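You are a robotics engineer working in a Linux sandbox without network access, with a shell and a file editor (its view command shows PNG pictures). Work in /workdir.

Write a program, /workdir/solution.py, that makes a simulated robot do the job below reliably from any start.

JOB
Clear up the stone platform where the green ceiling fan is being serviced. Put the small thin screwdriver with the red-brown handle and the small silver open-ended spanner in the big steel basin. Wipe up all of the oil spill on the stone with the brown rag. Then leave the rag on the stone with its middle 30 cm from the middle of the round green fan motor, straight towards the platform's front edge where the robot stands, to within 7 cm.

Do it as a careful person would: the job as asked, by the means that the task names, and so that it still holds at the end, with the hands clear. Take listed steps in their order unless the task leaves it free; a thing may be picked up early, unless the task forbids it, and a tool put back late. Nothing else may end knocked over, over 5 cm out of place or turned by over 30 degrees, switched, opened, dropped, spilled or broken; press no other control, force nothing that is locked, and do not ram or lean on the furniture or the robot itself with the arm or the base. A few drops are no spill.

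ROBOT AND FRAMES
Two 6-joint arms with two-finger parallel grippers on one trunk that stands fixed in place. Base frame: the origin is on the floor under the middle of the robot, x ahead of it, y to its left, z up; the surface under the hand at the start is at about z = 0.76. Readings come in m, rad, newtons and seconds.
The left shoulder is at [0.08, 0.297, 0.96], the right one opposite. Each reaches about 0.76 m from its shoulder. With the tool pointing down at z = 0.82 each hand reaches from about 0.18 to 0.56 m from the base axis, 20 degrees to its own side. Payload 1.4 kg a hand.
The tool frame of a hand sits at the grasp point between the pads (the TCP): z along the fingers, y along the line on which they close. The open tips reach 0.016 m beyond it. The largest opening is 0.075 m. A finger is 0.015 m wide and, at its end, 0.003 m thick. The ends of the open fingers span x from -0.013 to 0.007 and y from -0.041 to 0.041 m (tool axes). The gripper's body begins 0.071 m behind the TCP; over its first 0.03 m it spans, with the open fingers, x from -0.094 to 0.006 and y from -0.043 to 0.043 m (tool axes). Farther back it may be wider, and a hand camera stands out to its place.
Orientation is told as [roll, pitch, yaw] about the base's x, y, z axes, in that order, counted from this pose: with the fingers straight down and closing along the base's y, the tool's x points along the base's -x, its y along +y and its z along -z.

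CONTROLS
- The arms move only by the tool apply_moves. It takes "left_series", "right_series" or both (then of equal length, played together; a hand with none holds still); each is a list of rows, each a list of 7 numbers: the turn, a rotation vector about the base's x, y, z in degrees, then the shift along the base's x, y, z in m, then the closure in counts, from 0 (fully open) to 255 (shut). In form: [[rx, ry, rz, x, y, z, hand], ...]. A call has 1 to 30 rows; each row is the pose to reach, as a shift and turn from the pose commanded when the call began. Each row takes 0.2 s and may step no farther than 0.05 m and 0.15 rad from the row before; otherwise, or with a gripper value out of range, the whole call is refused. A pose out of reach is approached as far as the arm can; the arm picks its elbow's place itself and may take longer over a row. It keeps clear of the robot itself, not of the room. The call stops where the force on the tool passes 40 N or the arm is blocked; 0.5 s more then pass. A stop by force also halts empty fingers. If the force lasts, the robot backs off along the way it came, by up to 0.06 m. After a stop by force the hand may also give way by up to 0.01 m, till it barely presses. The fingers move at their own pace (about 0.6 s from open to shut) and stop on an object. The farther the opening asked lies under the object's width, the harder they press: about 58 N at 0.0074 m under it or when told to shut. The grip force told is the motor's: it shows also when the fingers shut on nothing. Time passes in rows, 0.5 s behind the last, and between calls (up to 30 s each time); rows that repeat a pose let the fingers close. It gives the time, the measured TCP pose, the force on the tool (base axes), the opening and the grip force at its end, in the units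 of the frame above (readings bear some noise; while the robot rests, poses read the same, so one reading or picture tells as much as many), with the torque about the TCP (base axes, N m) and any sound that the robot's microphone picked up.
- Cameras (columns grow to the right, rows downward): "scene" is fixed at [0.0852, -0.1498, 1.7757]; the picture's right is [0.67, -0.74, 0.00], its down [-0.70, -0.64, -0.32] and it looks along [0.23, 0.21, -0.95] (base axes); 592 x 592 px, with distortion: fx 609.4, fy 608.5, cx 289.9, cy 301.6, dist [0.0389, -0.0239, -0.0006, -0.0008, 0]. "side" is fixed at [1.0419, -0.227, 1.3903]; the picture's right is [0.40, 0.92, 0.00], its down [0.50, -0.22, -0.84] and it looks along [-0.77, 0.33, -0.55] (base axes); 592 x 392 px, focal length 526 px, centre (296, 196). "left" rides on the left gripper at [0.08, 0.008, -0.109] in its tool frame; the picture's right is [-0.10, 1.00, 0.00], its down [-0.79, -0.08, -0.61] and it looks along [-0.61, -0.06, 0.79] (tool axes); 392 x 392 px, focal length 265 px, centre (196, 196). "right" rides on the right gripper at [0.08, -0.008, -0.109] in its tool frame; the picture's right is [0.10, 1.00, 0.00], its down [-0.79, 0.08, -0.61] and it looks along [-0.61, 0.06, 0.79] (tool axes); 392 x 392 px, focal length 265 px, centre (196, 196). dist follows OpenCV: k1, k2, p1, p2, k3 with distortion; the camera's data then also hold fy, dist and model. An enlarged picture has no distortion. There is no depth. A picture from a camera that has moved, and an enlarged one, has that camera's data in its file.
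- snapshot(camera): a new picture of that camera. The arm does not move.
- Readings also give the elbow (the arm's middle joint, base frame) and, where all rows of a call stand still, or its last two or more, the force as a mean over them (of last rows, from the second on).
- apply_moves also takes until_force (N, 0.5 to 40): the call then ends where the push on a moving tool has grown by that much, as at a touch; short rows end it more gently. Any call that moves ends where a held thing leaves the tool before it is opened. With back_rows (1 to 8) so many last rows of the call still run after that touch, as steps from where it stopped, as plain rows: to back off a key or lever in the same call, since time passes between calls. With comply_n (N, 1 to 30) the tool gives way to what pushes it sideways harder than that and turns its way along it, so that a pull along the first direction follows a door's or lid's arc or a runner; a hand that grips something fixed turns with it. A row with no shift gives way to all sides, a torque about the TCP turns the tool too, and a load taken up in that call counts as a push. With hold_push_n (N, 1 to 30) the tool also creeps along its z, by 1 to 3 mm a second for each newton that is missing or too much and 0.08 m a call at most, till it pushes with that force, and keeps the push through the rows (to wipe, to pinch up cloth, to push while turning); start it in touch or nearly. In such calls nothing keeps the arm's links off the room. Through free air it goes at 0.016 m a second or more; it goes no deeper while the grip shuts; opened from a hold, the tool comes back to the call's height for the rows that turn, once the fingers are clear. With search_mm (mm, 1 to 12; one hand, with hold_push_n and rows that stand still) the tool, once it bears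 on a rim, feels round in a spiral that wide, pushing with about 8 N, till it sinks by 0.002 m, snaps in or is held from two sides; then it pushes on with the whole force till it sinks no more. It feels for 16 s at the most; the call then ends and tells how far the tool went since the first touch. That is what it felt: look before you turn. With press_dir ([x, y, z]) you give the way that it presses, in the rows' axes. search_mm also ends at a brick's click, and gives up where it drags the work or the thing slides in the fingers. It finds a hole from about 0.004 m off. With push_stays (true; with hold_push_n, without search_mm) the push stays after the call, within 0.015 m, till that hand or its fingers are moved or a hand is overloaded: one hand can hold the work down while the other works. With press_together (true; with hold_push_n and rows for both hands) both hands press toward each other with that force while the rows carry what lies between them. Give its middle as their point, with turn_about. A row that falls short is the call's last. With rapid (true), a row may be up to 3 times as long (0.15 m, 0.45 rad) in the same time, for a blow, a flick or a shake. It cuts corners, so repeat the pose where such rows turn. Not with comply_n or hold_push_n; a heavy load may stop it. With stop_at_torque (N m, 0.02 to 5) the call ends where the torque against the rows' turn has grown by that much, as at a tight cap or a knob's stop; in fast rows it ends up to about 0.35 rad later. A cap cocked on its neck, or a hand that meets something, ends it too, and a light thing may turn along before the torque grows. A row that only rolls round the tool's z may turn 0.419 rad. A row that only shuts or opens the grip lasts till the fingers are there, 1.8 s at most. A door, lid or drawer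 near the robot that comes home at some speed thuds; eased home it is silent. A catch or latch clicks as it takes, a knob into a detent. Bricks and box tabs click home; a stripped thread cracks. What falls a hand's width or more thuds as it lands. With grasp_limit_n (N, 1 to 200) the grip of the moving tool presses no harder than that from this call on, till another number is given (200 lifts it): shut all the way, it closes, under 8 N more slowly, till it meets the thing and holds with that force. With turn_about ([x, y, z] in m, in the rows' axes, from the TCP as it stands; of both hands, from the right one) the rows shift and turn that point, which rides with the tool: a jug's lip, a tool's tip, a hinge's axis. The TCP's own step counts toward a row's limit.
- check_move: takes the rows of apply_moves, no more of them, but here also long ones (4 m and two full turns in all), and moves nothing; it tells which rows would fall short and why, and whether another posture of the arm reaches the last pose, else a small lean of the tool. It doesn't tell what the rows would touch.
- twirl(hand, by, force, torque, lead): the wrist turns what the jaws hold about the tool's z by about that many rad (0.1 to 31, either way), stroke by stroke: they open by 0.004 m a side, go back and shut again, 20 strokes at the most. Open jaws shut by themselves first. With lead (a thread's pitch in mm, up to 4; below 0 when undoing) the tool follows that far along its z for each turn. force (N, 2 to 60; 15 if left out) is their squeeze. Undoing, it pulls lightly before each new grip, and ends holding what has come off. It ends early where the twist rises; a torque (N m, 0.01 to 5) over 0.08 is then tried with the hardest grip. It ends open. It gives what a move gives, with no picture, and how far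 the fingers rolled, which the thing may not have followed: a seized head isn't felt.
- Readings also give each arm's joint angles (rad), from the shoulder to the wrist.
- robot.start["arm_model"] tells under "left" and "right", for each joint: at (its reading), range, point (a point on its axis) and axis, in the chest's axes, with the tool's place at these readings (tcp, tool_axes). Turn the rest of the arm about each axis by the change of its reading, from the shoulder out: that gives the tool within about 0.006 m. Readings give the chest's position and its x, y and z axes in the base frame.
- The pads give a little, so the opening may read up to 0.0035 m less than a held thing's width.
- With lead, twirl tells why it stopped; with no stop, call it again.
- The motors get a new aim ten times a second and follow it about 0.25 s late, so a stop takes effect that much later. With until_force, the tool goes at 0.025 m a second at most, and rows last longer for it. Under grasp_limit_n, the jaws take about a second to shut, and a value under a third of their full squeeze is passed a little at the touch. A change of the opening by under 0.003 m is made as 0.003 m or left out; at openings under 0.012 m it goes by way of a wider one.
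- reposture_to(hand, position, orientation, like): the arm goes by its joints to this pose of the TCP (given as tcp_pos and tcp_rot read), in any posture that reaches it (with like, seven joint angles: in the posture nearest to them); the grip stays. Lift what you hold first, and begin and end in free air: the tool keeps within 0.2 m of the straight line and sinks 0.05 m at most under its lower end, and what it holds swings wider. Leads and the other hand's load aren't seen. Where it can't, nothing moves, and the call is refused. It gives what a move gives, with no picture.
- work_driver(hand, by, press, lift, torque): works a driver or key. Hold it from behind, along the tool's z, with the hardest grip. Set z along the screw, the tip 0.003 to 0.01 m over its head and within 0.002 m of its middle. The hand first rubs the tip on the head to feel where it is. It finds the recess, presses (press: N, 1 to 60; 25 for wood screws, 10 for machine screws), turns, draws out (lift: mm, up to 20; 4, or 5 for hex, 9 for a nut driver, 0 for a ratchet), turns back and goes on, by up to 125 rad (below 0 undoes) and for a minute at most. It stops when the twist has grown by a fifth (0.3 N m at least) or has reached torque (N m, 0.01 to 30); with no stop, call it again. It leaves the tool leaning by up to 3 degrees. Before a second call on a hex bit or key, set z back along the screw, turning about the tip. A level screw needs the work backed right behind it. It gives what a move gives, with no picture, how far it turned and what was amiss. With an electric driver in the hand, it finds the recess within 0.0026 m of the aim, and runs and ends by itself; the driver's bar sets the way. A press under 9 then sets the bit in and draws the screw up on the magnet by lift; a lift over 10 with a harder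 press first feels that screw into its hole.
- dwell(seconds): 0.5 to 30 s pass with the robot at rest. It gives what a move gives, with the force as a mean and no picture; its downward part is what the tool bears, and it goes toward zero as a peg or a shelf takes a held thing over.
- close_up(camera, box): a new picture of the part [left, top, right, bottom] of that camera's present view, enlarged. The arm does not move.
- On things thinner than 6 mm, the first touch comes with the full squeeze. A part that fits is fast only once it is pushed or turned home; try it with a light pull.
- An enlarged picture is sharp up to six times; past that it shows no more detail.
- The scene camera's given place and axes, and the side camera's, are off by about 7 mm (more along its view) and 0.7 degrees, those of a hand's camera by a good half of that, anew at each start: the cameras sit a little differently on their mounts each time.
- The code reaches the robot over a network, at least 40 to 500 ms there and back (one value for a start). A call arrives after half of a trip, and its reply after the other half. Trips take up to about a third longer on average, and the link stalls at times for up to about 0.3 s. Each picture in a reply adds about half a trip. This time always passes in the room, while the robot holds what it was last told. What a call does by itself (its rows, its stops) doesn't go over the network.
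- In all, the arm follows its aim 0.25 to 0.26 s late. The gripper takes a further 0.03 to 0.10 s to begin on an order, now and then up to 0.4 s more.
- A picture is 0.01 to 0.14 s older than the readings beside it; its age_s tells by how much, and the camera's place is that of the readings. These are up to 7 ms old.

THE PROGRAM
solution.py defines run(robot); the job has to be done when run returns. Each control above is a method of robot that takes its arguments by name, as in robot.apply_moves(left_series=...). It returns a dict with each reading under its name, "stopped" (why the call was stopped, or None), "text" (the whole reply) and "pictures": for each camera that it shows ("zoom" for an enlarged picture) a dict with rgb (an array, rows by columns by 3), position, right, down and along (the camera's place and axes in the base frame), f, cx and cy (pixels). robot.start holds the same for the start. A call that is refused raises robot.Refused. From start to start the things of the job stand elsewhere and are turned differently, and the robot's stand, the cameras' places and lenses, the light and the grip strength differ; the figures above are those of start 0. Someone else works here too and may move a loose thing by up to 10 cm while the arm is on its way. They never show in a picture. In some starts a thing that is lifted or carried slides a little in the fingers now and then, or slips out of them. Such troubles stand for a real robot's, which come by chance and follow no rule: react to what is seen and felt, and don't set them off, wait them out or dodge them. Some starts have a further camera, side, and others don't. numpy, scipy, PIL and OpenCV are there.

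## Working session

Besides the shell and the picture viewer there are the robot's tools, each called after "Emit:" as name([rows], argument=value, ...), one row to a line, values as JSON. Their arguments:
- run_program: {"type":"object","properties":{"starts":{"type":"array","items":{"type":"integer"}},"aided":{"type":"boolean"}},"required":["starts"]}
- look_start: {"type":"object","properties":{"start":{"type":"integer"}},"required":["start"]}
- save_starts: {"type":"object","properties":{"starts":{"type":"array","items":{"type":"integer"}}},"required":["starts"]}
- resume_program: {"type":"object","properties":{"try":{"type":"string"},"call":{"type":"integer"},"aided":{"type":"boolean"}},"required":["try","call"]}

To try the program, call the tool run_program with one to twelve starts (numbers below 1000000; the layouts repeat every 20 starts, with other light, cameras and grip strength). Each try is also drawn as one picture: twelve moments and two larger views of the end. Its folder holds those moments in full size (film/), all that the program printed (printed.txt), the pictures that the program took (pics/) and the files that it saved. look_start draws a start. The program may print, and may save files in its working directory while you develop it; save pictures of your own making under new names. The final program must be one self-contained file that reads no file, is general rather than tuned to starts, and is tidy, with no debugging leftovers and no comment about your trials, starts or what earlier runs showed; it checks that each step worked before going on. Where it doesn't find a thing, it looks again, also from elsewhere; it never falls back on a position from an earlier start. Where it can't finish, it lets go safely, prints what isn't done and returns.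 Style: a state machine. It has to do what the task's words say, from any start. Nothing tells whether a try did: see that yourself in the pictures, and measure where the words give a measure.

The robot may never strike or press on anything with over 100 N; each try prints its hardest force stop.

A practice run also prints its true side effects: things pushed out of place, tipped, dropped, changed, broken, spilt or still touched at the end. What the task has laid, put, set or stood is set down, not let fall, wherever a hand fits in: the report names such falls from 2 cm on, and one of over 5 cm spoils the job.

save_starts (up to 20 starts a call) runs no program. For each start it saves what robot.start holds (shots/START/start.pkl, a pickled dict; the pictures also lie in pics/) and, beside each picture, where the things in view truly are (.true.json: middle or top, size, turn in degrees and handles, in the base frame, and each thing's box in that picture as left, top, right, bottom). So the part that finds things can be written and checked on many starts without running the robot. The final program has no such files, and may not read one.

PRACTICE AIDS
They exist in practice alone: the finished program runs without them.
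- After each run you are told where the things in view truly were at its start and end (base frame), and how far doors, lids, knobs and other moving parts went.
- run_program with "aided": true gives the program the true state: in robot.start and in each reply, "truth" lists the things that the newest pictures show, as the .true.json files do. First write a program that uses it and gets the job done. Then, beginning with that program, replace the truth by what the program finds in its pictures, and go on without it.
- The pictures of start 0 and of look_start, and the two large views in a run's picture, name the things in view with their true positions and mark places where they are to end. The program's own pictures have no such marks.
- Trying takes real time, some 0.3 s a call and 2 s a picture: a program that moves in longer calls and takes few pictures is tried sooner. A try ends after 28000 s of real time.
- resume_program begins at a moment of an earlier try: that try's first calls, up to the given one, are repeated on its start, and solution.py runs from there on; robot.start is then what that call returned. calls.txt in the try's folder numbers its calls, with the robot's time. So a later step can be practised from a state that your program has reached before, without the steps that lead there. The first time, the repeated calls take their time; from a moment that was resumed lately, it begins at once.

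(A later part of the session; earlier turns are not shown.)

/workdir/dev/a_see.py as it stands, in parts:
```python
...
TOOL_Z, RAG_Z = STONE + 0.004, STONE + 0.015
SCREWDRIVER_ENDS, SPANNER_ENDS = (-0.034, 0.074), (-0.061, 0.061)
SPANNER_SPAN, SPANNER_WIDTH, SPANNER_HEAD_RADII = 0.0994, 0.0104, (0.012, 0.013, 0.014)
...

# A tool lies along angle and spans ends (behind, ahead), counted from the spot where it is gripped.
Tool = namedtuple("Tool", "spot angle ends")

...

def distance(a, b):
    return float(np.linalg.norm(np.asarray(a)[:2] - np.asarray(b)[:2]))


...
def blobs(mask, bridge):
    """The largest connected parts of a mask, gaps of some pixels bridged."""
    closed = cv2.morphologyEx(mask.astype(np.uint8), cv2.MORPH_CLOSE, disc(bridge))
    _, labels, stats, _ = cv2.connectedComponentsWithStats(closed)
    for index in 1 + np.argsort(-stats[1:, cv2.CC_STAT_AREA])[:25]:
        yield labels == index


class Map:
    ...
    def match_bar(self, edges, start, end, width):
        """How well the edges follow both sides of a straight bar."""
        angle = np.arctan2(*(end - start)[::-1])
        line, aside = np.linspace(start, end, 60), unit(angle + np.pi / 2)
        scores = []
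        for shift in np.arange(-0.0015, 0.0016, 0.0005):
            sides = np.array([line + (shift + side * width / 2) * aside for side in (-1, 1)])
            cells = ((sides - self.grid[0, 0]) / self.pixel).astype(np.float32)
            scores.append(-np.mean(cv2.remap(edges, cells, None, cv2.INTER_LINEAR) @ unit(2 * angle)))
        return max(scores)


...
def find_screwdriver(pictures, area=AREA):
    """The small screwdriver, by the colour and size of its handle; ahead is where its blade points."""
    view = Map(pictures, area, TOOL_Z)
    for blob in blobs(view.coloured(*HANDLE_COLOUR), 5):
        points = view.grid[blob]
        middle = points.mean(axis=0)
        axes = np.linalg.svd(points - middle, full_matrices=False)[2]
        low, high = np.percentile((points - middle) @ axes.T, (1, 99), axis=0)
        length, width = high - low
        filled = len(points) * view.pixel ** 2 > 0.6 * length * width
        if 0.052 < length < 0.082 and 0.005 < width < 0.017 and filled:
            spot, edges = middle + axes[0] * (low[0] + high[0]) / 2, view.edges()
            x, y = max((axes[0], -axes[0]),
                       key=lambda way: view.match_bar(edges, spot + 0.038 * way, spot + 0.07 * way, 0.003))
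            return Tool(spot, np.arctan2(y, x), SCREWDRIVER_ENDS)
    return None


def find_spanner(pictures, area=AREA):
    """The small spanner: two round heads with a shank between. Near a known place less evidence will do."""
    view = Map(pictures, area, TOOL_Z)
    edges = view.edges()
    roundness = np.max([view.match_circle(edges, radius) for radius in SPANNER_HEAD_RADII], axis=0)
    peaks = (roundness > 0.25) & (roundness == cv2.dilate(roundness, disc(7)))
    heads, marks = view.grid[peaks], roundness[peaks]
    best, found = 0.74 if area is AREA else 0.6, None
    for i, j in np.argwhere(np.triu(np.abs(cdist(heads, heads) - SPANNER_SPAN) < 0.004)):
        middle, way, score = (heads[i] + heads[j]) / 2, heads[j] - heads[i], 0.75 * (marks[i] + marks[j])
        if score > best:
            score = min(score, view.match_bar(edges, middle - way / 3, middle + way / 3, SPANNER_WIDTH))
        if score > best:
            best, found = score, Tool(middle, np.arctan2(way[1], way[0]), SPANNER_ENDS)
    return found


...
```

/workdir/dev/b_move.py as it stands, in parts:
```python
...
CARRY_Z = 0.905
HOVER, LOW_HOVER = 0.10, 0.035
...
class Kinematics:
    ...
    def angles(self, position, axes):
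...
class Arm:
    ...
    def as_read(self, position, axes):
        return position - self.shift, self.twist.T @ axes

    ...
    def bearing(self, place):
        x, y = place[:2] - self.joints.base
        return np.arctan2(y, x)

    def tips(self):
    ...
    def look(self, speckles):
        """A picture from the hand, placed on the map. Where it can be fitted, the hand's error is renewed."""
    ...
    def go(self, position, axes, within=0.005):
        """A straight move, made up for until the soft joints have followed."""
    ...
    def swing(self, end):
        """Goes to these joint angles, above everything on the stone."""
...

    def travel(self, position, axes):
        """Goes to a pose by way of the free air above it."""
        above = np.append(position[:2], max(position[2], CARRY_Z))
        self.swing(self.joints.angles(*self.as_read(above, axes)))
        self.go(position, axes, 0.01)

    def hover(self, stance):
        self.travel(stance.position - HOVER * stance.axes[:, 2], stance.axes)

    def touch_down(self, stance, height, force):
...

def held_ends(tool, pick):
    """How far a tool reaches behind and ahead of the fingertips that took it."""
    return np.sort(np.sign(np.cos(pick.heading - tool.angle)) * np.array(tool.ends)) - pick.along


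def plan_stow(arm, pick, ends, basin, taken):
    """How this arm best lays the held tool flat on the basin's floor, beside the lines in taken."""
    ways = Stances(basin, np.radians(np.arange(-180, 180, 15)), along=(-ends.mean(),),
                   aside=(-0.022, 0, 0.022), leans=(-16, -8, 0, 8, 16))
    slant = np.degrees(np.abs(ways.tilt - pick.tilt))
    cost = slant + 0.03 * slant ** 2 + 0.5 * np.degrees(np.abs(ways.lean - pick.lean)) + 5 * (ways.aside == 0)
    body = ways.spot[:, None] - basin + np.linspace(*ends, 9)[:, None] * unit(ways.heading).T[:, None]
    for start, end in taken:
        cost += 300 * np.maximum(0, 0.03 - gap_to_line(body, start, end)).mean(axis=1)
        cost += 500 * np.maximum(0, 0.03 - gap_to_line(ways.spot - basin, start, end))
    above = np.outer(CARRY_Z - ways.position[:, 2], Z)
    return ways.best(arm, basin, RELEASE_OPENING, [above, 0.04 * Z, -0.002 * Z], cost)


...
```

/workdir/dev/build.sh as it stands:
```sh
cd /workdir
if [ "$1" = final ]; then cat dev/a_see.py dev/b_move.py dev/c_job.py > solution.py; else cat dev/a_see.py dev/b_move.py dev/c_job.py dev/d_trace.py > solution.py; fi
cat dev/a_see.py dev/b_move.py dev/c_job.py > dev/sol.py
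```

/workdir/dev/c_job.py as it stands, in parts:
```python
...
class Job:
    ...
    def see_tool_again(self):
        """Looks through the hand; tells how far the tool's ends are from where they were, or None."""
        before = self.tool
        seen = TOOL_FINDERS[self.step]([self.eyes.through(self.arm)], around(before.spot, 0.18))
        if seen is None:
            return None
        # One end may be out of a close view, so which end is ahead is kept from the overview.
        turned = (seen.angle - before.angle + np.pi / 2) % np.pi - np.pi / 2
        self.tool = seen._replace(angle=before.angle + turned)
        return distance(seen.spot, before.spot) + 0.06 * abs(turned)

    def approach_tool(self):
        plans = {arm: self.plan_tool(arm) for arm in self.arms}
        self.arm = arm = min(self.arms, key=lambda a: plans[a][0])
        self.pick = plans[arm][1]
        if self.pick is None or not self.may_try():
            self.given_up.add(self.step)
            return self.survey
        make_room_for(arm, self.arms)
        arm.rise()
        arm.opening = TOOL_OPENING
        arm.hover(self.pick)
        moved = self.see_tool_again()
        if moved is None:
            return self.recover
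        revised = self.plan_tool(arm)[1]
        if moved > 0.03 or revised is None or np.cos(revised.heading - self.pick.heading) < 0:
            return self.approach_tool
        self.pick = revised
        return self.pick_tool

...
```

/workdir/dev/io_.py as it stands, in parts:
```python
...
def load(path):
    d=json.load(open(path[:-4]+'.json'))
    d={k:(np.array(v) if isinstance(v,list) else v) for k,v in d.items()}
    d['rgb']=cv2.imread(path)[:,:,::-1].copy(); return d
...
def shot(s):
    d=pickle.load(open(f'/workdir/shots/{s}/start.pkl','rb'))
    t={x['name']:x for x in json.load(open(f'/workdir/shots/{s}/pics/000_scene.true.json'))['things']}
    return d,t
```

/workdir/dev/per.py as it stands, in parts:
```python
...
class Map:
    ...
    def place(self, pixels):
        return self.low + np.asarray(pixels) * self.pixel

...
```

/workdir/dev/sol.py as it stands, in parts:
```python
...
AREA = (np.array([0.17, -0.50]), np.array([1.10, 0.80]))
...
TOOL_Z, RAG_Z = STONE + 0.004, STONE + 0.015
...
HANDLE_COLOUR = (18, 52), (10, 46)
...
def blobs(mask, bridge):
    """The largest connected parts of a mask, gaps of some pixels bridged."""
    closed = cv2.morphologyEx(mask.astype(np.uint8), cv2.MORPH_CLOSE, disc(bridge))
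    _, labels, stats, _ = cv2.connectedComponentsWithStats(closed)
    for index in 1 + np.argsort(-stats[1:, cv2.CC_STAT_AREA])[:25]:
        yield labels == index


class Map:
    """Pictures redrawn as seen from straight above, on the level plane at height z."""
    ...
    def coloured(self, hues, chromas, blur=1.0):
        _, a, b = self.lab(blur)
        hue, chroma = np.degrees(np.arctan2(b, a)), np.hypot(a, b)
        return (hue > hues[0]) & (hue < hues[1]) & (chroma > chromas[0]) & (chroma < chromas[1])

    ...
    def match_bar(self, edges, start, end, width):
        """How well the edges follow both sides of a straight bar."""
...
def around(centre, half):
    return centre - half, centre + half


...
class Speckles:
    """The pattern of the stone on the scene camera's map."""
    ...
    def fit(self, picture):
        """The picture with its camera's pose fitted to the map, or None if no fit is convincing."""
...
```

```bash
cd /workdir && ls runs/010_start84/pics | head -40; cat dev/io_.py; cat dev/t.py; cat dev/mont.py
```

```text
000_left.json
000_left.png
000_right.json
000_right.png
000_scene.json
000_scene.png
000_side.json
000_side.png
004_zoom.json
004_zoom.png
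005_zoom.json
005_zoom.png
006_zoom.json
006_zoom.png
007_zoom.json
007_zoom.png
012_left.json
012_left.png
016_zoom.json
016_zoom.png
017_zoom.json
017_zoom.png
018_zoom.json
018_zoom.png
019_zoom.json
019_zoom.png
024_right.json
024_right.png
029_right.json
029_right.png
042_right.json
042_right.png
047_right.json
047_right.png
056_zoom.json
056_zoom.png
057_zoom.json
057_zoom.png
058_zoom.json
058_zoom.png
import json,cv2,numpy as np
def load(path):
    d=json.load(open(path[:-4]+'.json'))
    d={k:(np.array(v) if isinstance(v,list) else v) for k,v in d.items()}
    d['rgb']=cv2.imread(path)[:,:,::-1].copy(); return d
import pickle
def und(p):
    K=np.array([[p['f'],0,p['cx']],[0,p['fy'],p['cy']],[0,0,1]]); K2=K.copy();K2[1,1]=p['f']
    return dict(p,rgb=cv2.undistort(p['rgb'],K,p['dist'],None,K2))
def shot(s):
    d=pickle.load(open(f'/workdir/shots/{s}/start.pkl','rb'))
    t={x['name']:x for x in json.load(open(f'/workdir/shots/{s}/pics/000_scene.true.json'))['things']}
    return d,t
import sys,glob,re,json; sys.path.insert(0,'/workdir/dev')
from sol import *
from io_ import *
import multiprocessing as mp
cv2.setNumThreads(1)
print([f([]) for f in (find_basin,find_motor,find_rag,find_screwdriver,find_spanner)],find_oil([],[]))
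def job(s):
    if s in (28,33,34,36,38,39):
        pics=[load(f) for f in sorted(glob.glob(f'/workdir/runs/006_start{s}/pics/*zoom.png'))[:4]]; d,t=shot(s%20)
    else:
        d,t=shot(s); pics=[und(d['pictures']['scene'])]
    t=dict(shot(s%20)[1],**t); t=dict(shot(40+s%20)[1],**t)
    c=lambda n: np.array(t[n]['centre'][:2])
    B=c('steel basin'); b=find_basin(pics); m=find_motor(pics); o=find_oil(pics,[x for x in (b,m) if x is not None]); sd=find_screwdriver(pics); sp=find_spanner(pics)
    bad=[]
    for n,p,ref in (('basin',b,B),('motor',m,B+[.503,.272]),('rag',find_rag(pics),c('brown rag')),('oil',None if o is None else o.mean(0),B+[.16,.38]),('sd',sd and sd.spot+0.02*unit(sd.angle),c('small screwdriver')),('sp',sp and sp.spot,c('small spanner'))):
        if p is None: bad+=[] if n in('motor','rag') else [n+' none']
        elif distance(p,ref)>0.03: bad.append(f'{n} WRONG {(p-ref).round(3)}')
    return f'{s}: {bad}; ' if bad else ''
with mp.Pool() as P: print(''.join(P.map(job,[28,33,34,36,38,39]+list(range(20))+list(range(40,60)))))
import sys,glob,cv2,numpy as np,os
# usage: mont.py out size cols files...
out,size,cols=sys.argv[1],int(sys.argv[2]),int(sys.argv[3]); fs=sys.argv[4:]
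ims=[]
for f in fs:
    a=cv2.imread(f); k=size/max(a.shape[:2]); a=cv2.resize(a,None,fx=k,fy=k,interpolation=cv2.INTER_AREA if k<1 else cv2.INTER_CUBIC)
    c=np.zeros((size,size,3),np.uint8); c[:min(size,a.shape[0]),:min(size,a.shape[1])]=a[:size,:size]
    lab=os.path.basename(f)[:-4]
    if 'runs/' in f: lab=f.split('runs/')[1].split('/')[0].split('start')[-1]+':'+lab
    cv2.putText(c,lab,(3,14),0,0.45,(0,255,255),1); ims.append(c)
while len(ims)%cols: ims.append(np.zeros((size,size,3),np.uint8))
cv2.imwrite(out,np.vstack([np.hstack(ims[i:i+cols]) for i in range(0,len(ims),cols)]))
```

```bash
cd /workdir && head -50 runs/010_start96/log.txt; cat runs/010_start96/printed.txt; for s in 81 83 87 92 96; do echo == $s; grep -nE "find_rag|find_motor|plan_rag|lay_rag" runs/010_start$s/log.txt | tail -22; done
```

```text
    find_basin [0.402, -0.068]
5.5 cpu2 survey -> check_tools
    find_screwdriver Tool([0.33, 0.3],66)
5.5 cpu3 check_tools -> approach_tool
    plan_pick left St(c0 [0.33, 0.3] h66 t0 l0 a0.000)
    plan_stow left St(c17 [0.411, -0.096] h60 t0 l-8 a-0.020)
    plan_pick right St(c44 [0.33, 0.3] h66 t44 l0 a0.000)
    plan_stow right St(c56 [0.385, -0.058] h-30 t36 l0 a-0.020)
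      look left shift [16. 16. -2.] twist [-0.5  0.  -1.5]
    find_screwdriver Tool([0.33, 0.3],66)
    plan_pick left St(c0 [0.33, 0.3] h66 t0 l0 a0.000)
    plan_stow left St(c20 [0.403, -0.098] h45 t0 l-8 a-0.020)
12.7 cpu4 approach_tool -> pick_tool
      look left shift [16. 18. -1.] twist [-0.4  0.2 -1.2]
    find_screwdriver Tool([0.331, 0.3],66)
      press left tips [0.331, 0.3, 0.757] F [-0.5, 0.8, 5.0] w 0.0358
      grip left tips [0.331, 0.3, 0.757] F [-0.4, 1.4, 4.8] w 0.0202
      press left tips [0.331, 0.3, 0.757] F [0.3, 1.6, 6.9] w 0.0202
      grip left tips [0.332, 0.3, 0.757] F [-0.7, 0.9, 8.2] w 0.009
  !! play Interrupted('stopped in row 6 (left hand): the held thing left the tool; the commanded pose is now the measured one')
  !! pick_tool Interrupted('stopped in row 6 (left hand): the held thing left the tool; the commanded pose is now the measured one')
      grip left tips [0.326, 0.3, 0.87] F [0.1, 0.6, 0.1] w 0.0358
28.6 cpu4 recover -> survey
    find_basin [0.402, -0.068]
30.9 cpu5 survey -> check_tools
    find_screwdriver Tool([0.322, 0.293],66)
30.9 cpu6 check_tools -> approach_tool
    plan_pick left St(c2 [0.322, 0.293] h246 t0 l0 a0.000)
    plan_stow left St(c52 [0.403, -0.098] h-135 t12 l8 a0.020)
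    plan_pick right St(c43 [0.322, 0.293] h66 t40 l0 a0.000)
    plan_stow right St(c47 [0.374, -0.077] h-30 t16 l0 a-0.020)
      look left shift [ 8.  6. -3.] twist [-0.8  0.9 -1.4]
    find_screwdriver Tool([0.322, 0.292],66)
    plan_pick left St(c5 [0.322, 0.292] h246 t0 l0 a0.000)
    plan_stow left St(c49 [0.411, -0.096] h-120 t12 l8 a0.020)
40.9 cpu7 approach_tool -> pick_tool
      look left shift [ 8.  7. -3.] twist [-1.   0.7 -1.4]
    find_screwdriver Tool([0.321, 0.291],66)
      press left tips [0.322, 0.291, 0.757] F [-1.6, 1.2, 7.1] w 0.0358
      grip left tips [0.322, 0.291, 0.757] F [-1.2, 0.8, 5.1] w 0.0202
      press left tips [0.322, 0.291, 0.757] F [-1.6, -0.3, 6.5] w 0.0202
      grip left tips [0.322, 0.291, 0.757] F [-2.1, 0.6, 6.5] w 0.0086
54.7 cpu7 pick_tool -> stow_tool
    plan_stow left St(c50 [0.43, -0.077] h30 t12 l-8 a0.020)
      look left shift [ 21.  20. -10.] twist [ 2.2  0.7 -1.5]
    find_basin_floor [0.41, -0.064]
      no fit
      look left shift [ 21.  20. -10.] twist [ 2.2  0.7 -1.5]
    find_basin_floor [0.408, -0.066]
      press left tips [0.435, -0.076, 0.771] F [-1.5, 0.3, 3.7] w 0.0086
pick_tool was interrupted: stopped in row 6 (left hand): the held thing left the tool; the commanded pose is now the measured one
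The job is done.
== 81
65:    find_motor [0.8, 0.15]
67:    find_rag [0.619, 0.058]
69:    plan_rag left St(c18 [0.619, 0.058] h-23 t32 l0 a0.000)
71:    plan_rag right St(c35 [0.607, 0.05] h33 t40 l0 a-0.015)
73:    plan_rag left St(c18 [0.619, 0.058] h-23 t32 l0 a0.000)
75:    plan_rag left St(c18 [0.619, 0.058] h-23 t32 l0 a0.000)
85:190.8 cpu12 inspect -> lay_rag
86:    plan_rag left St(c2 [0.5, 0.15] h-19 t16 l0 a0.000)
88:202.3 cpu12 lay_rag -> survey
94:    find_motor [0.8, 0.15]
95:    find_rag [0.461, 0.14]
98:    plan_rag left St(c2 [0.461, 0.14] h-22 t16 l0 a0.000)
99:    plan_rag left St(c2 [0.5, 0.15] h-19 t16 l0 a0.000)
100:    plan_rag right St(c14 [0.461, 0.14] h48 t28 l0 a0.000)
101:    plan_rag right St(c22 [0.5, 0.15] h46 t36 l0 a0.000)
102:    plan_rag left St(c2 [0.461, 0.14] h-22 t16 l0 a0.000)
104:    plan_rag left St(c2 [0.461, 0.14] h-22 t16 l0 a0.000)
108:234.7 cpu16 grip_rag -> lay_rag
109:    plan_rag left St(c2 [0.5, 0.15] h-19 t16 l0 a0.000)
111:243.5 cpu16 lay_rag -> survey
117:    find_motor [0.8, 0.15]
118:    find_rag [0.496, 0.143]
== 83
64:    find_motor [0.904, 0.154]
66:    find_rag [0.721, 0.06]
68:    plan_rag left St(c55 [0.683, 0.074] h-20 t44 l0 a-0.040)
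70:    plan_rag right None
72:    plan_rag left St(c55 [0.683, 0.074] h-20 t44 l0 a-0.040)
74:    plan_rag left St(c52 [0.688, 0.072] h-20 t44 l0 a-0.035)
84:200.0 cpu13 inspect -> lay_rag
85:    plan_rag left St(c9 [0.599, 0.155] h-15 t20 l0 a-0.005)
87:210.3 cpu13 lay_rag -> survey
93:    find_motor [0.902, 0.152]
94:    find_rag [0.571, 0.15]
97:    plan_rag left St(c2 [0.571, 0.15] h-16 t16 l0 a0.000)
98:    plan_rag left St(c7 [0.602, 0.152] h-15 t20 l0 a0.000)
99:    plan_rag right St(c53 [0.543, 0.139] h21 t44 l0 a-0.030)
100:    plan_rag right St(c70 [0.546, 0.132] h20 t44 l0 a-0.060)
101:    plan_rag left St(c2 [0.571, 0.15] h-16 t16 l0 a0.000)
103:    plan_rag left St(c2 [0.571, 0.15] h-16 t16 l0 a0.000)
107:243.1 cpu16 grip_rag -> lay_rag
108:    plan_rag left St(c6 [0.602, 0.152] h-15 t20 l0 a0.000)
110:251.7 cpu16 lay_rag -> survey
116:    find_motor [0.902, 0.152]
117:    find_rag [0.602, 0.148]
== 87
65:    find_motor [0.906, 0.248]
67:    find_rag [0.72, 0.158]
69:    plan_rag left St(c30 [0.72, 0.158] h-12 t44 l0 a0.000)
71:    plan_rag right None
73:    plan_rag left St(c30 [0.72, 0.158] h-12 t44 l0 a0.000)
75:    plan_rag left St(c30 [0.72, 0.158] h-12 t44 l0 a0.000)
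85:161.3 cpu12 inspect -> lay_rag
86:    plan_rag left St(c2 [0.606, 0.248] h-5 t16 l0 a0.000)
88:169.8 cpu12 lay_rag -> survey
94:    find_motor [0.906, 0.248]
95:    find_rag [0.58, 0.228]
98:    plan_rag left St(c2 [0.58, 0.228] h-8 t16 l0 a0.000)
99:    plan_rag left St(c2 [0.606, 0.248] h-5 t16 l0 a0.000)
100:    plan_rag right None
101:    plan_rag right None
102:    plan_rag left St(c2 [0.58, 0.228] h-8 t16 l0 a0.000)
104:    plan_rag left St(c2 [0.58, 0.228] h-8 t16 l0 a0.000)
108:192.5 cpu16 grip_rag -> lay_rag
109:    plan_rag left St(c2 [0.606, 0.248] h-5 t16 l0 a0.000)
111:199.2 cpu16 lay_rag -> survey
117:    find_motor [0.906, 0.248]
118:    find_rag [0.602, 0.234]
== 92
65:    find_motor [0.94, 0.232]
67:    find_rag [0.757, 0.139]
69:    plan_rag left St(c62 [0.708, 0.15] h-13 t44 l0 a-0.050)
71:    plan_rag right None
73:    plan_rag left St(c62 [0.708, 0.15] h-13 t44 l0 a-0.050)
75:    plan_rag left St(c63 [0.708, 0.15] h-13 t44 l0 a-0.050)
85:180.7 cpu12 inspect -> lay_rag
86:    plan_rag left St(c14 [0.64, 0.232] h-7 t28 l0 a0.000)
88:191.1 cpu13 lay_rag -> survey
94:    find_motor [0.94, 0.232]
95:    find_rag [0.611, 0.221]
98:    plan_rag left St(c7 [0.611, 0.221] h-8 t20 l0 a0.000)
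99:    plan_rag left St(c14 [0.64, 0.232] h-7 t28 l0 a0.000)
100:    plan_rag right None
101:    plan_rag right None
102:    plan_rag left St(c7 [0.611, 0.221] h-8 t20 l0 a0.000)
104:    plan_rag left St(c7 [0.611, 0.221] h-8 t20 l0 a0.000)
108:217.2 cpu15 grip_rag -> lay_rag
109:    plan_rag left St(c14 [0.64, 0.232] h-7 t28 l0 a0.000)
111:224.8 cpu15 lay_rag -> survey
117:    find_motor [0.94, 0.232]
118:    find_rag [0.641, 0.226]
== 96
88:    find_motor [0.916, 0.212]
90:    find_rag [0.728, 0.118]
92:    plan_rag left St(c41 [0.714, 0.122] h-15 t44 l0 a-0.015)
94:    plan_rag right None
96:    plan_rag left St(c41 [0.714, 0.122] h-15 t44 l0 a-0.015)
98:    plan_rag left St(c38 [0.719, 0.12] h-15 t44 l0 a-0.010)
108:197.0 cpu16 inspect -> lay_rag
109:    plan_rag left St(c6 [0.611, 0.213] h-9 t16 l0 a-0.005)
111:207.0 cpu16 lay_rag -> survey
117:    find_motor [0.916, 0.212]
118:    find_rag [0.574, 0.203]
121:    plan_rag left St(c2 [0.574, 0.203] h-11 t16 l0 a0.000)
122:    plan_rag left St(c6 [0.611, 0.213] h-9 t16 l0 a-0.005)
123:    plan_rag right St(c79 [0.51, 0.174] h24 t44 l0 a-0.070)
124:    plan_rag right None
125:    plan_rag left St(c2 [0.574, 0.203] h-11 t16 l0 a0.000)
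127:    plan_rag left St(c2 [0.574, 0.203] h-11 t16 l0 a0.000)
131:235.2 cpu19 grip_rag -> lay_rag
132:    plan_rag left St(c6 [0.616, 0.212] h-9 t20 l0 a0.000)
134:243.1 cpu20 lay_rag -> survey
140:    find_motor [0.916, 0.212]
141:    find_rag [0.614, 0.204]
```

```bash
cd /workdir && python3 dev/mont.py dev/v.png 500 3 runs/010_start84/pics/012_left.png runs/010_start84/pics/024_right.png runs/010_start84/film/01*.png
```

```text
(no output)
```

View /workdir/dev/v.png

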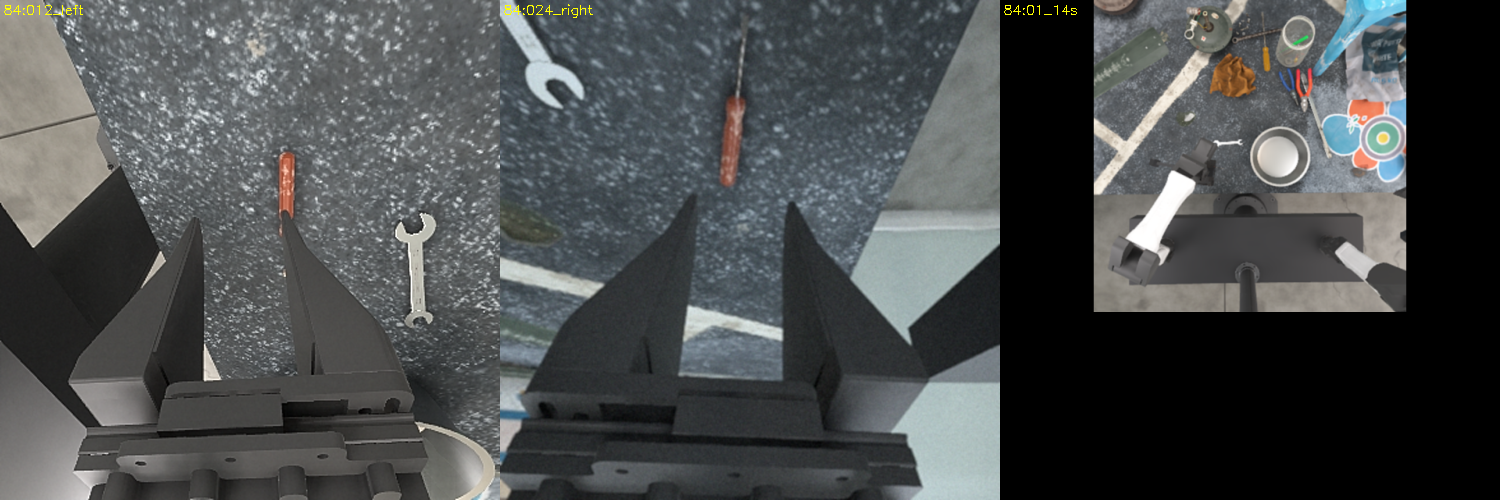

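```bash
cd /workdir && cat > dev/t3.py <<'EOF'
import sys,glob,re,json; sys.path.insert(0,'/workdir/dev')
from sol import *
from io_ import *
import multiprocessing as mp
cv2.setNumThreads(1)
def scores(pics,area):
    view = Map(pics, area, TOOL_Z)
    for blob in blobs(view.coloured(*HANDLE_COLOUR), 5):
        points = view.grid[blob]
        if len(points)<50: continue
        middle = points.mean(axis=0)
        axes = np.linalg.svd(points - middle, full_matrices=False)[2]
        low, high = np.percentile((points - middle) @ axes.T, (1, 99), axis=0)
        length, width = high - low
        filled = len(points) * view.pixel ** 2 > 0.6 * length * width
        if 0.052 < length < 0.082 and 0.005 < width < 0.017 and filled:
            spot, edges = middle + axes[0] * (low[0] + high[0]) / 2, view.edges()
            return spot,axes[0],[view.match_bar(edges, spot + 0.038 * w, spot + 0.07 * w, 0.003) for w in (axes[0],-axes[0])],length
def job(d):
    s=int(d.split('start')[1])
    fs=sorted(glob.glob(d+'/pics/*.png')); Zs=[f for f in fs if 'zoom' in f]
    ov=[load(f) for f in Zs[:4]]; sp=Speckles(ov)
    t=dict(shot(40+s%20)[1],**shot(s%20)[1]); c=np.array(t['small screwdriver']['centre'][:2])
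    r=scores(ov,AREA)
    if r is None: return f'{s} none'
    true=r[1]*np.sign((c-r[0])@r[1]); spot=r[0]
    f=lambda r: 'None' if r is None else '(%.2f %.2f)'%tuple(r[2][::int(np.sign(r[1]@true))])
    out=[f(r)]
    for h in [x for x in fs if ('left' in x or 'right' in x) and x>Zs[3]][:2]:
        p=load(h); q=sp.fit(p) or p
        out.append(f(scores([q],around(spot,.18))))
    return f'{s} '+' '.join(out)
with mp.Pool() as P: print('\n'.join(P.map(job,sorted(glob.glob('runs/00[89]_*')+glob.glob('runs/010_*')))))
EOF
python3 dev/t3.py
```

```text
0 (0.79 0.08) (0.91 0.06) (0.68 0.07)
11 (0.71 0.12) (0.93 0.58) (0.39 0.09)
19 (0.02 0.03) (0.05 0.09) (0.04 0.14)
62 (0.56 -0.04) (0.65 -0.06) (0.61 0.22)
68 (0.78 0.02) (0.53 0.03) (0.87 0.03)
73 (0.48 0.08) (0.80 0.05) (0.76 0.03)
74 (0.41 0.03) (0.58 0.12) (0.87 0.14)
77 (0.86 0.34) (0.39 0.32) (0.31 0.35)
78 (0.43 0.14) (0.74 0.15) (0.78 0.14)
62 (0.56 -0.04) (0.63 -0.07) (0.62 -0.06)
81 (0.60 0.21) (0.64 0.21) (0.87 0.21)
83 (0.63 -0.06) (0.86 -0.00) (0.74 -0.01)
84 (0.57 0.07) None (0.78 0.11)
85 (0.53 0.06) (0.65 0.13) (0.68 0.09)
86 (0.77 -0.10) (0.84 -0.05) (0.95 -0.11)
87 (0.81 0.10) (0.30 0.13) (0.32 0.06)
89 (0.38 0.04) (0.81 0.01) (0.80 0.09)
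90 (0.24 0.31) (0.84 0.22) (0.85 0.16)
92 (0.48 0.13) (0.84 0.17) (0.78 0.14)
95 (0.56 0.10) (0.91 0.09) (0.92 0.07)
96 (0.59 -0.10) (0.79 -0.05) (0.63 -0.09)
```

```bash
cd /workdir && python3 dev/mont.py dev/v.png 450 4 $(ls runs/008_start19/pics/*_left.png runs/008_start19/pics/*_right.png | grep -v /000 | head -2) $(ls runs/009_start77/pics/*_left.png runs/009_start77/pics/*_right.png | grep -v /000 | head -2); head -14 runs/008_start19/log.txt
```

```text
    find_basin [0.272, -0.092]
5.4 cpu2 survey -> check_tools
    find_screwdriver Tool([0.208, 0.149],233)
5.4 cpu2 check_tools -> approach_tool
    plan_pick left St(c47 [0.213, 0.156] h413 t-24 l0 a0.009)
    plan_stow left St(c91 [0.287, -0.117] h-60 t12 l0 a0.029)
    plan_pick right None
      look left shift [-21. -10.  -1.] twist [ 0.3 -3.9 -2.2]
    find_screwdriver Tool([0.208, 0.149],233)
    plan_pick left St(c49 [0.214, 0.156] h413 t-24 l0 a0.009)
    plan_stow left St(c93 [0.272, -0.121] h-90 t16 l0 a0.029)
13.0 cpu3 approach_tool -> pick_tool
      look left shift [-20. -10.  -2.] twist [ 0.1 -4.1 -2.1]
    find_screwdriver Tool([0.208, 0.149],233)
```

View /workdir/dev/v.png

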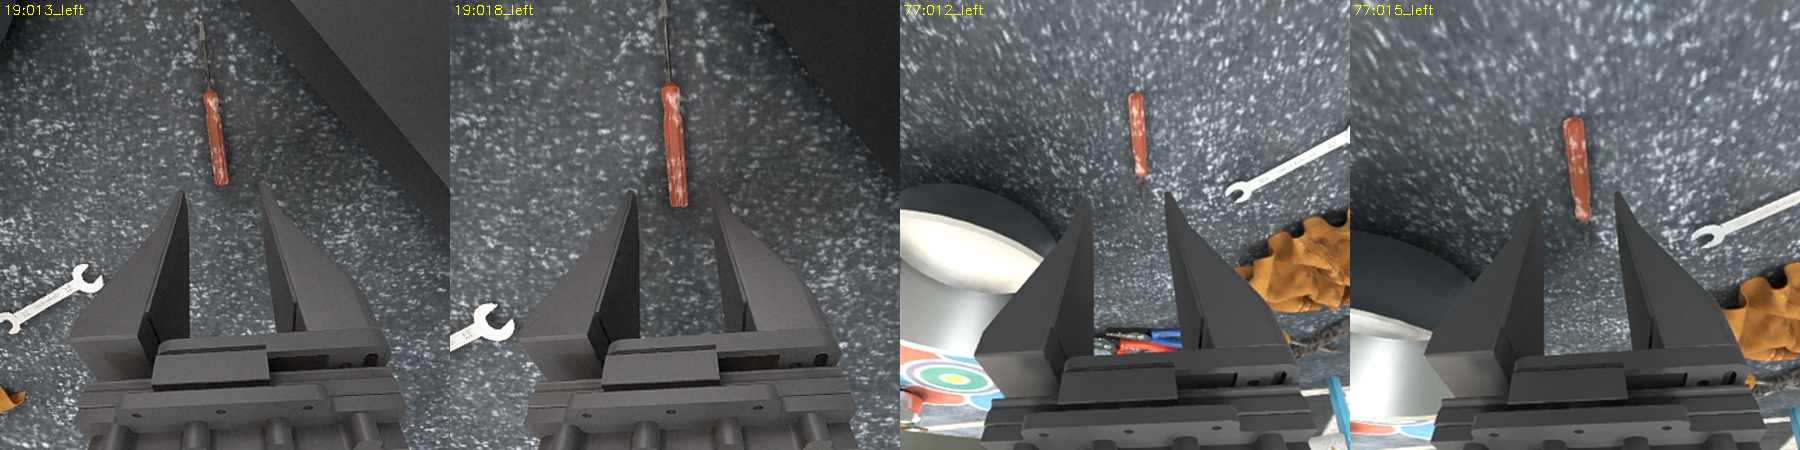

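```bash
cd /workdir && cat > dev/t4.py <<'EOF'
exec(open('/workdir/dev/t3.py').read().split('def job')[0])
ims=[]
for d in sys.argv[1:]:
    fs=sorted(glob.glob(d+'/pics/*.png')); Zs=[f for f in fs if 'zoom' in f]
    ov=[load(f) for f in Zs[:4]]; sp=Speckles(ov)
    r=scores(ov,AREA); print(r)
    col=[]
    for P in [ov]+[[sp.fit(load(h)) or load(h)] for h in [x for x in fs if ('left' in x or 'right' in x) and x>Zs[3]][:2]]:
        A=around(r[0],0.09); v=Map(P,A,TOOL_Z); q=scores(P,around(r[0],.18)); print(q)
        im=cv2.resize(v.rgb[:180,:180,::-1],None,fx=2.5,fy=2.5,interpolation=cv2.INTER_CUBIC)
        if q:
            for t in (-.07,-.038,.038,.07):
                cv2.circle(im,tuple(((q[0]+t*q[1]-A[0])*2500+1).astype(int).tolist()),2,(0,255,0),-1)
        col.append(im)
    ims.append(np.hstack(col))
cv2.imwrite('dev/v.png',np.vstack(ims))
EOF
python3 dev/t4.py runs/008_start19 runs/010_start90
```

```text
(array([0.20764407, 0.14890739]), array([0.60480072, 0.79637685]), [np.float64(0.018917048900168668), np.float64(0.027883054877415086)], np.float64(0.06666048915601379))
(array([0.20764578, 0.1489061 ]), array([0.60454917, 0.79656783]), [np.float64(0.010516971227717494), np.float64(0.18025108125042674)], np.float64(0.06760745031313356))
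(array([0.20847905, 0.14888931]), array([0.60355534, 0.79732111]), [np.float64(0.04780371220946026), np.float64(0.08835320842226682)], np.float64(0.06778598718307975))
(array([0.20816799, 0.14876465]), array([0.6027912 , 0.79789898]), [np.float64(0.03932711310119176), np.float64(0.1361700374711787)], np.float64(0.06729766483210842))
(array([0.33246238, 0.24996259]), array([-0.70507438,  0.70913336]), [np.float64(0.2443758431850114), np.float64(0.31386548634053185)], np.float64(0.06716821078994605))
(array([0.33272775, 0.24974457]), array([-0.70369883,  0.71049839]), [np.float64(0.24650993606796756), np.float64(0.3088540395515403)], np.float64(0.06718075934646525))
(array([0.33328976, 0.24878773]), array([-0.70467101,  0.70953419]), [np.float64(0.8367561132043718), np.float64(0.2191359300668352)], np.float64(0.06789488297546636))
(array([0.33363946, 0.24818197]), array([-0.70034819,  0.71380138]), [np.float64(0.852345151897882), np.float64(0.15709326456573855)], np.float64(0.06924056123271163))
```

View /workdir/dev/v.png

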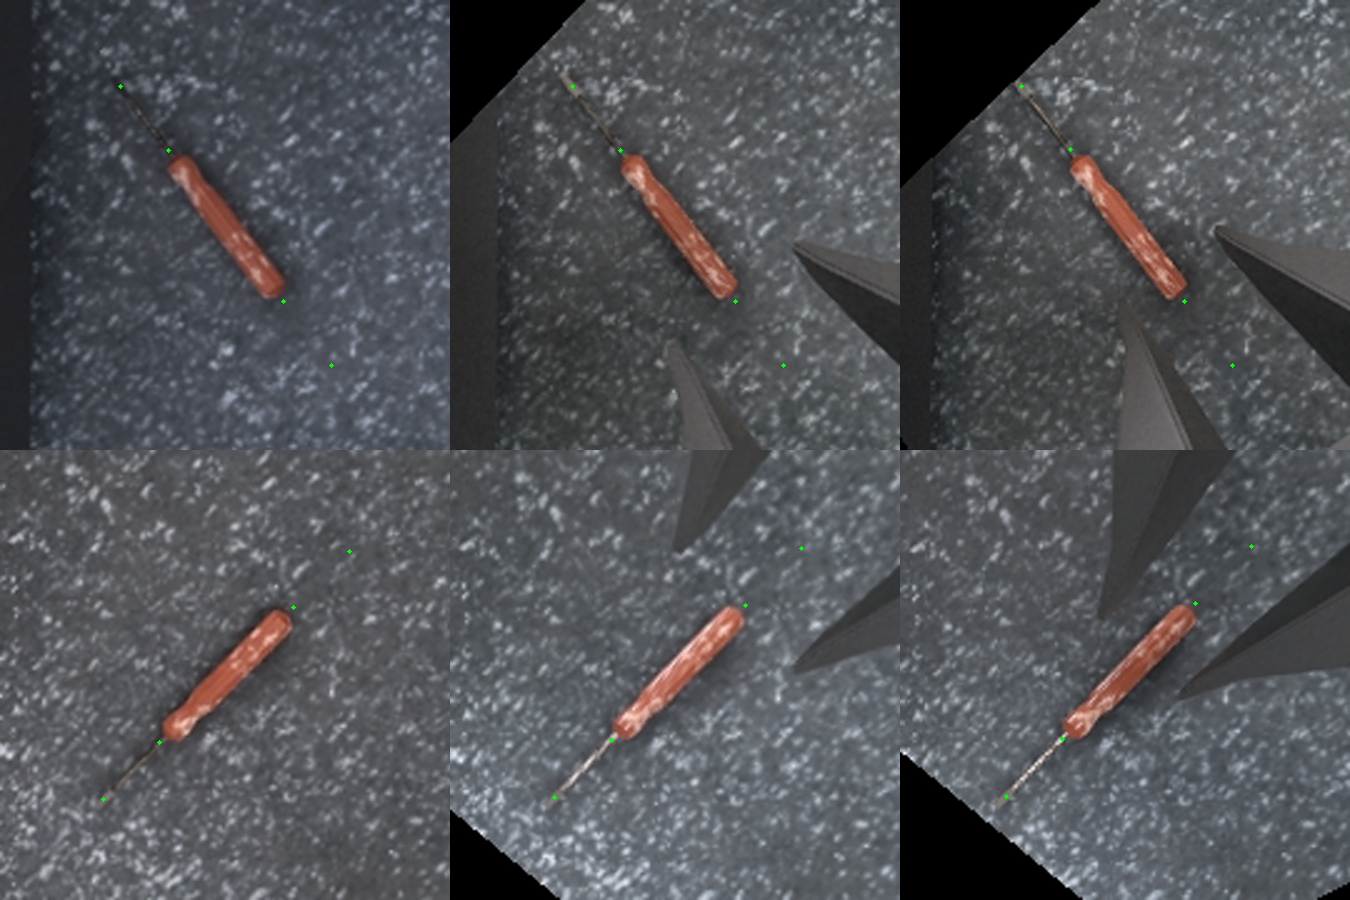

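```bash
cd /workdir && cp solution.py dev/solution_010.py && python3 - <<'EOF'
import re
def sub(f,a,b,n=1):
    s=open(f).read(); assert s.count(a)>=1,(f,a); assert n!=1 or s.count(a)==1,(f,a,s.count(a)); open(f,'w').write(s.replace(a,b))
A,B,C='dev/a_see.py','dev/b_move.py','dev/c_job.py'
sub(A,"SCREWDRIVER_ENDS, SPANNER_ENDS = (-0.034, 0.074), (-0.061, 0.061)","SCREWDRIVER_REACH, SPANNER_REACH = 0.074, 0.061")
sub(A,'''# A tool lies along angle and spans ends (behind, ahead), counted from the spot where it is gripped.
Tool = namedtuple("Tool", "spot angle ends")''','''# A tool lies along angle and extends, either way, by at most reach from the spot where it is gripped.
Tool = namedtuple("Tool", "spot angle reach")''')
sub(A,'''    """The largest connected parts of a mask, gaps of some pixels bridged."""''','''    """The largest connected parts of a mask, gaps of some pixels bridged and specks left out."""''')
sub(A,'''        yield labels == index
''','''        if stats[index, cv2.CC_STAT_AREA] > 20:
            yield labels == index
''')
sub(A,'''    """The small screwdriver, by the colour and size of its handle; ahead is where its blade points."""''','''    """The small screwdriver, by the colour and size of its handle."""''')
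sub(A,'''            spot, edges = middle + axes[0] * (low[0] + high[0]) / 2, view.edges()
            x, y = max((axes[0], -axes[0]),
                       key=lambda way: view.match_bar(edges, spot + 0.038 * way, spot + 0.07 * way, 0.003))
            return Tool(spot, np.arctan2(y, x), SCREWDRIVER_ENDS)
''','''            return Tool(middle + axes[0] * (low[0] + high[0]) / 2, direction(axes[0]), SCREWDRIVER_REACH)
''')
sub(A,"Tool(middle, np.arctan2(way[1], way[0]), SPANNER_ENDS)","Tool(middle, direction(way), SPANNER_REACH)")
sub(A,"angle = np.arctan2(*(end - start)[::-1])","angle = direction(end - start)")
sub(A,'''def distance(a, b):''','''def direction(way):
    return np.arctan2(way[1], way[0])


def distance(a, b):''')
sub(B,'''        x, y = place[:2] - self.joints.base
        return np.arctan2(y, x)
''','''        return direction(place[:2] - self.joints.base)
''')
sub(B,'''def held_ends(tool, pick):
    """How far a tool reaches behind and ahead of the fingertips that took it."""
    return np.sort(np.sign(np.cos(pick.heading - tool.angle)) * np.array(tool.ends)) - pick.along
''','''def held_ends(tool, pick):
    """How far a tool may reach behind and ahead of the fingertips that took it."""
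    return np.array([-tool.reach, tool.reach]) - pick.along
''')
sub(B,"aside=(-0.022, 0, 0.022)","aside=(-0.02, 0, 0.02)")
sub(B,'''    def travel(self, position, axes):
        """Goes to a pose by way of the free air above it."""
        above = np.append(position[:2], max(position[2], CARRY_Z))
        self.swing(self.joints.angles(*self.as_read(above, axes)))
        self.go(position, axes, 0.01)
''','''    def travel(self, position, axes, speckles=None):
        """Goes to a pose by way of the free air above it; given the speckles, it finds its place up there."""
        above = np.append(position[:2], max(position[2], CARRY_Z))
        self.swing(self.joints.angles(*self.as_read(above, axes)))
        if speckles is not None:
            self.look(speckles)
        self.go(position, axes, 0.01)
''')
sub(B,'''    def hover(self, stance):
        self.travel(stance.position - HOVER * stance.axes[:, 2], stance.axes)
''','''    def hover(self, stance, speckles=None):
        self.travel(stance.position - HOVER * stance.axes[:, 2], stance.axes, speckles)
''')
sub(C,'''        # One end may be out of a close view, so which end is ahead is kept from the overview.
        turned = (seen.angle - before.angle + np.pi / 2) % np.pi - np.pi / 2
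        self.tool = seen._replace(angle=before.angle + turned)
        return distance(seen.spot, before.spot) + 0.06 * abs(turned)
''','''        self.tool = seen
        return distance(seen.spot, before.spot) + seen.reach * abs(np.sin(seen.angle - before.angle))
''')
sub(C,'''        arm.hover(self.pick)
        moved''','''        arm.hover(self.pick, self.eyes.speckles)
        moved''')
EOF
sh dev/build.sh; cat dev/t2.py; python3 - <<'EOF'
import json
t=json.load(open('/workdir/shots/0/pics/000_scene.true.json'))['things']
for x in t: print({k:v for k,v in x.items() if k!='box'})
EOF
```

```text
import sys,glob,time; sys.path.insert(0,'/workdir/dev')
from sol import *
from io_ import *
class R: pass
for n in range(20):
    d,t=shot(n); t=dict(shot(40+n)[1],**t); r=R(); r.start=d; J=Job(r)
    J.basin=B=np.array(t['steel basin']['centre'][:2]); o=f'{n:2d}'
    f=lambda v: 'None' if v is None else f"c{v.cost:3.0f} h{np.degrees(v.heading):4.0f} t{np.degrees(v.tilt):3.0f} l{np.degrees(v.lean):3.0f} a{v.along*1000:3.0f}"
    for name in ('small screwdriver','small spanner'):
        a=np.radians(t[name]['yaw']); c=np.array(t[name]['centre'][:2])
        J.tool=Tool(c-0.02*unit(a),a,(-.034,.074)) if 'driver' in name else Tool(c,a,(-.061,.061))
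        P={arm:J.plan_tool(arm) for arm in J.arms}; arm=min(P,key=lambda a:P[a][0]); pk=P[arm][1]
        ends=held_ends(J.tool,pk); st=plan_stow(arm,pk,ends,B,J.basin_contents); J.basin_contents.append([st.spot-B+e*unit(st.heading) for e in ends])
        o+=f' |{arm.side[0]} {f(pk)} > {f(st)[:-5]}'
    L=J.arms[0]; oil=B+[0.16,0.38]; mot=B+[.503,.272]; rag=np.array(t['brown rag']['centre'][:2])
    g=lambda v: 'None' if v is None else f"t{np.degrees(v.tilt):3.0f} a{v.along*1000:3.0f}"
    v=vantage(L,mot); v2=vantage(L,rag,.26)
    o+=f" | rag {g(plan_rag(L,rag,B))} wipe {g(plan_wipe(L,wiping_path(np.array([oil-.035,oil+.035])),B))[:4]} lay {g(plan_rag(L,mot-[.3,0],B))} {v is not None:d}{v2 is not None:d}"
    print(o)
print([L.joints.pose(np.array(a))[0].round(2) for a in ([0.45,0.45,1.35,-2.0,0,0],[0.7,0.55,1.1,-2.0,0,0])])
print([vantage(J.arms[int(p[1]<0)],p) is not None for p in LOOKOUTS])
{'name': 'small spanner', 'centre': [0.414, 0.164, 0.762], 'size': [0.122, 0.028, 0.005], 'yaw': -173.0, 'tilt': 0, 'foot_top_z': [0.76, 0.765]}
{'name': 'steel basin', 'centre': [0.29, -0.08, 0.797], 'size': [0.232, 0.226, 0.075], 'yaw': -90.0, 'tilt': 0, 'foot_top_z': [0.76, 0.835]}
{'name': 'small screwdriver', 'centre': [0.354, 0.258, 0.765], 'size': [0.108, 0.01, 0.01], 'yaw': 86.0, 'tilt': 0, 'foot_top_z': [0.76, 0.77]}
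{'name': 'brown rag', 'centre': [0.617, 0.1, 0.774], 'corners': [[0.71, 0.117, 0.777], [0.554, 0.198, 0.764], [0.546, 0.043, 0.761], [0.647, 0.022, 0.762]], 'top_z': 0.8, 'own_corners': [[0.55, 0.193, 0.761], [0.546, 0.043, 0.761], [0.664, 0.049, 0.761], [0.697, 0.115, 0.761]], 'lies_open': 0.45}
{'name': 'platform middle', 'top': [0.5, 0.3, 0.76], 'size': [0.32, 0.18], 'yaw': -90.0}
{'name': 'pry bar', 'centre': [0.458, -0.237, 0.767], 'size': [0.365, 0.021, 0.014], 'yaw': -162.0, 'tilt': 0, 'foot_top_z': [0.76, 0.774]}
{'name': 'red pliers handle', 'centre': [0.568, -0.203, 0.773], 'moves': 'turns', 'axis': [0.0, -0.14, -0.99], 'pivot': [0.519, -0.189, 0.771], 'now': -0.0, 'shut_open': [0.0, 32.0]}
{'name': 'red pliers', 'centre': [0.56, -0.18, 0.77], 'size': [0.177, 0.047, 0.014], 'yaw': -179.0, 'tilt': 8, 'foot_top_z': [0.759, 0.78]}
{'name': 'blue pliers handle', 'centre': [0.586, -0.14, 0.766], 'moves': 'turns', 'axis': [0.0, 0.0, -1.0], 'pivot': [0.549, -0.144, 0.766], 'now': 0.0, 'shut_open': [0.0, 32.0]}
{'name': 'blue pliers', 'centre': [0.571, -0.128, 0.766], 'size': [0.156, 0.036, 0.012], 'yaw': -159.0, 'tilt': 0, 'foot_top_z': [0.76, 0.772]}
{'name': 'wire connector', 'centre': [0.685, -0.155, 0.772], 'size': [0.015, 0.015, 0.017], 'yaw': -90.0, 'tilt': 0, 'foot_top_z': [0.764, 0.781]}
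{'name': 'old bearing', 'centre': [0.681, -0.125, 0.769], 'size': [0.032, 0.032, 0.01], 'yaw': -90.0, 'tilt': 0, 'foot_top_z': [0.764, 0.774]}
{'name': 'hex nut', 'centre': [0.704, -0.167, 0.767], 'size': [0.014, 0.014, 0.006], 'yaw': -65.0, 'tilt': 0, 'foot_top_z': [0.764, 0.77]}
{'name': 'centre punch', 'centre': [0.71, -0.135, 0.802], 'size': [0.128, 0.007, 0.008], 'yaw': 104.0, 'tilt': 36, 'foot_top_z': [0.762, 0.843]}
{'name': 'plastic jar', 'centre': [0.715, -0.133, 0.85], 'size': [0.119, 0.116, 0.18], 'yaw': -90.0, 'tilt': 0, 'foot_top_z': [0.76, 0.94]}
{'name': 'empty sack', 'centre': [0.695, -0.486, 0.775], 'corners': [[0.883, -0.388, 0.772], [0.521, -0.368, 0.763], [0.533, -0.616, 0.76], [0.852, -0.645, 0.761]], 'top_z': 0.807, 'own_corners': [[0.521, -0.368, 0.763], [0.533, -0.616, 0.76], [0.852, -0.645, 0.761], [0.883, -0.388, 0.772]], 'lies_open': 0.72}
```

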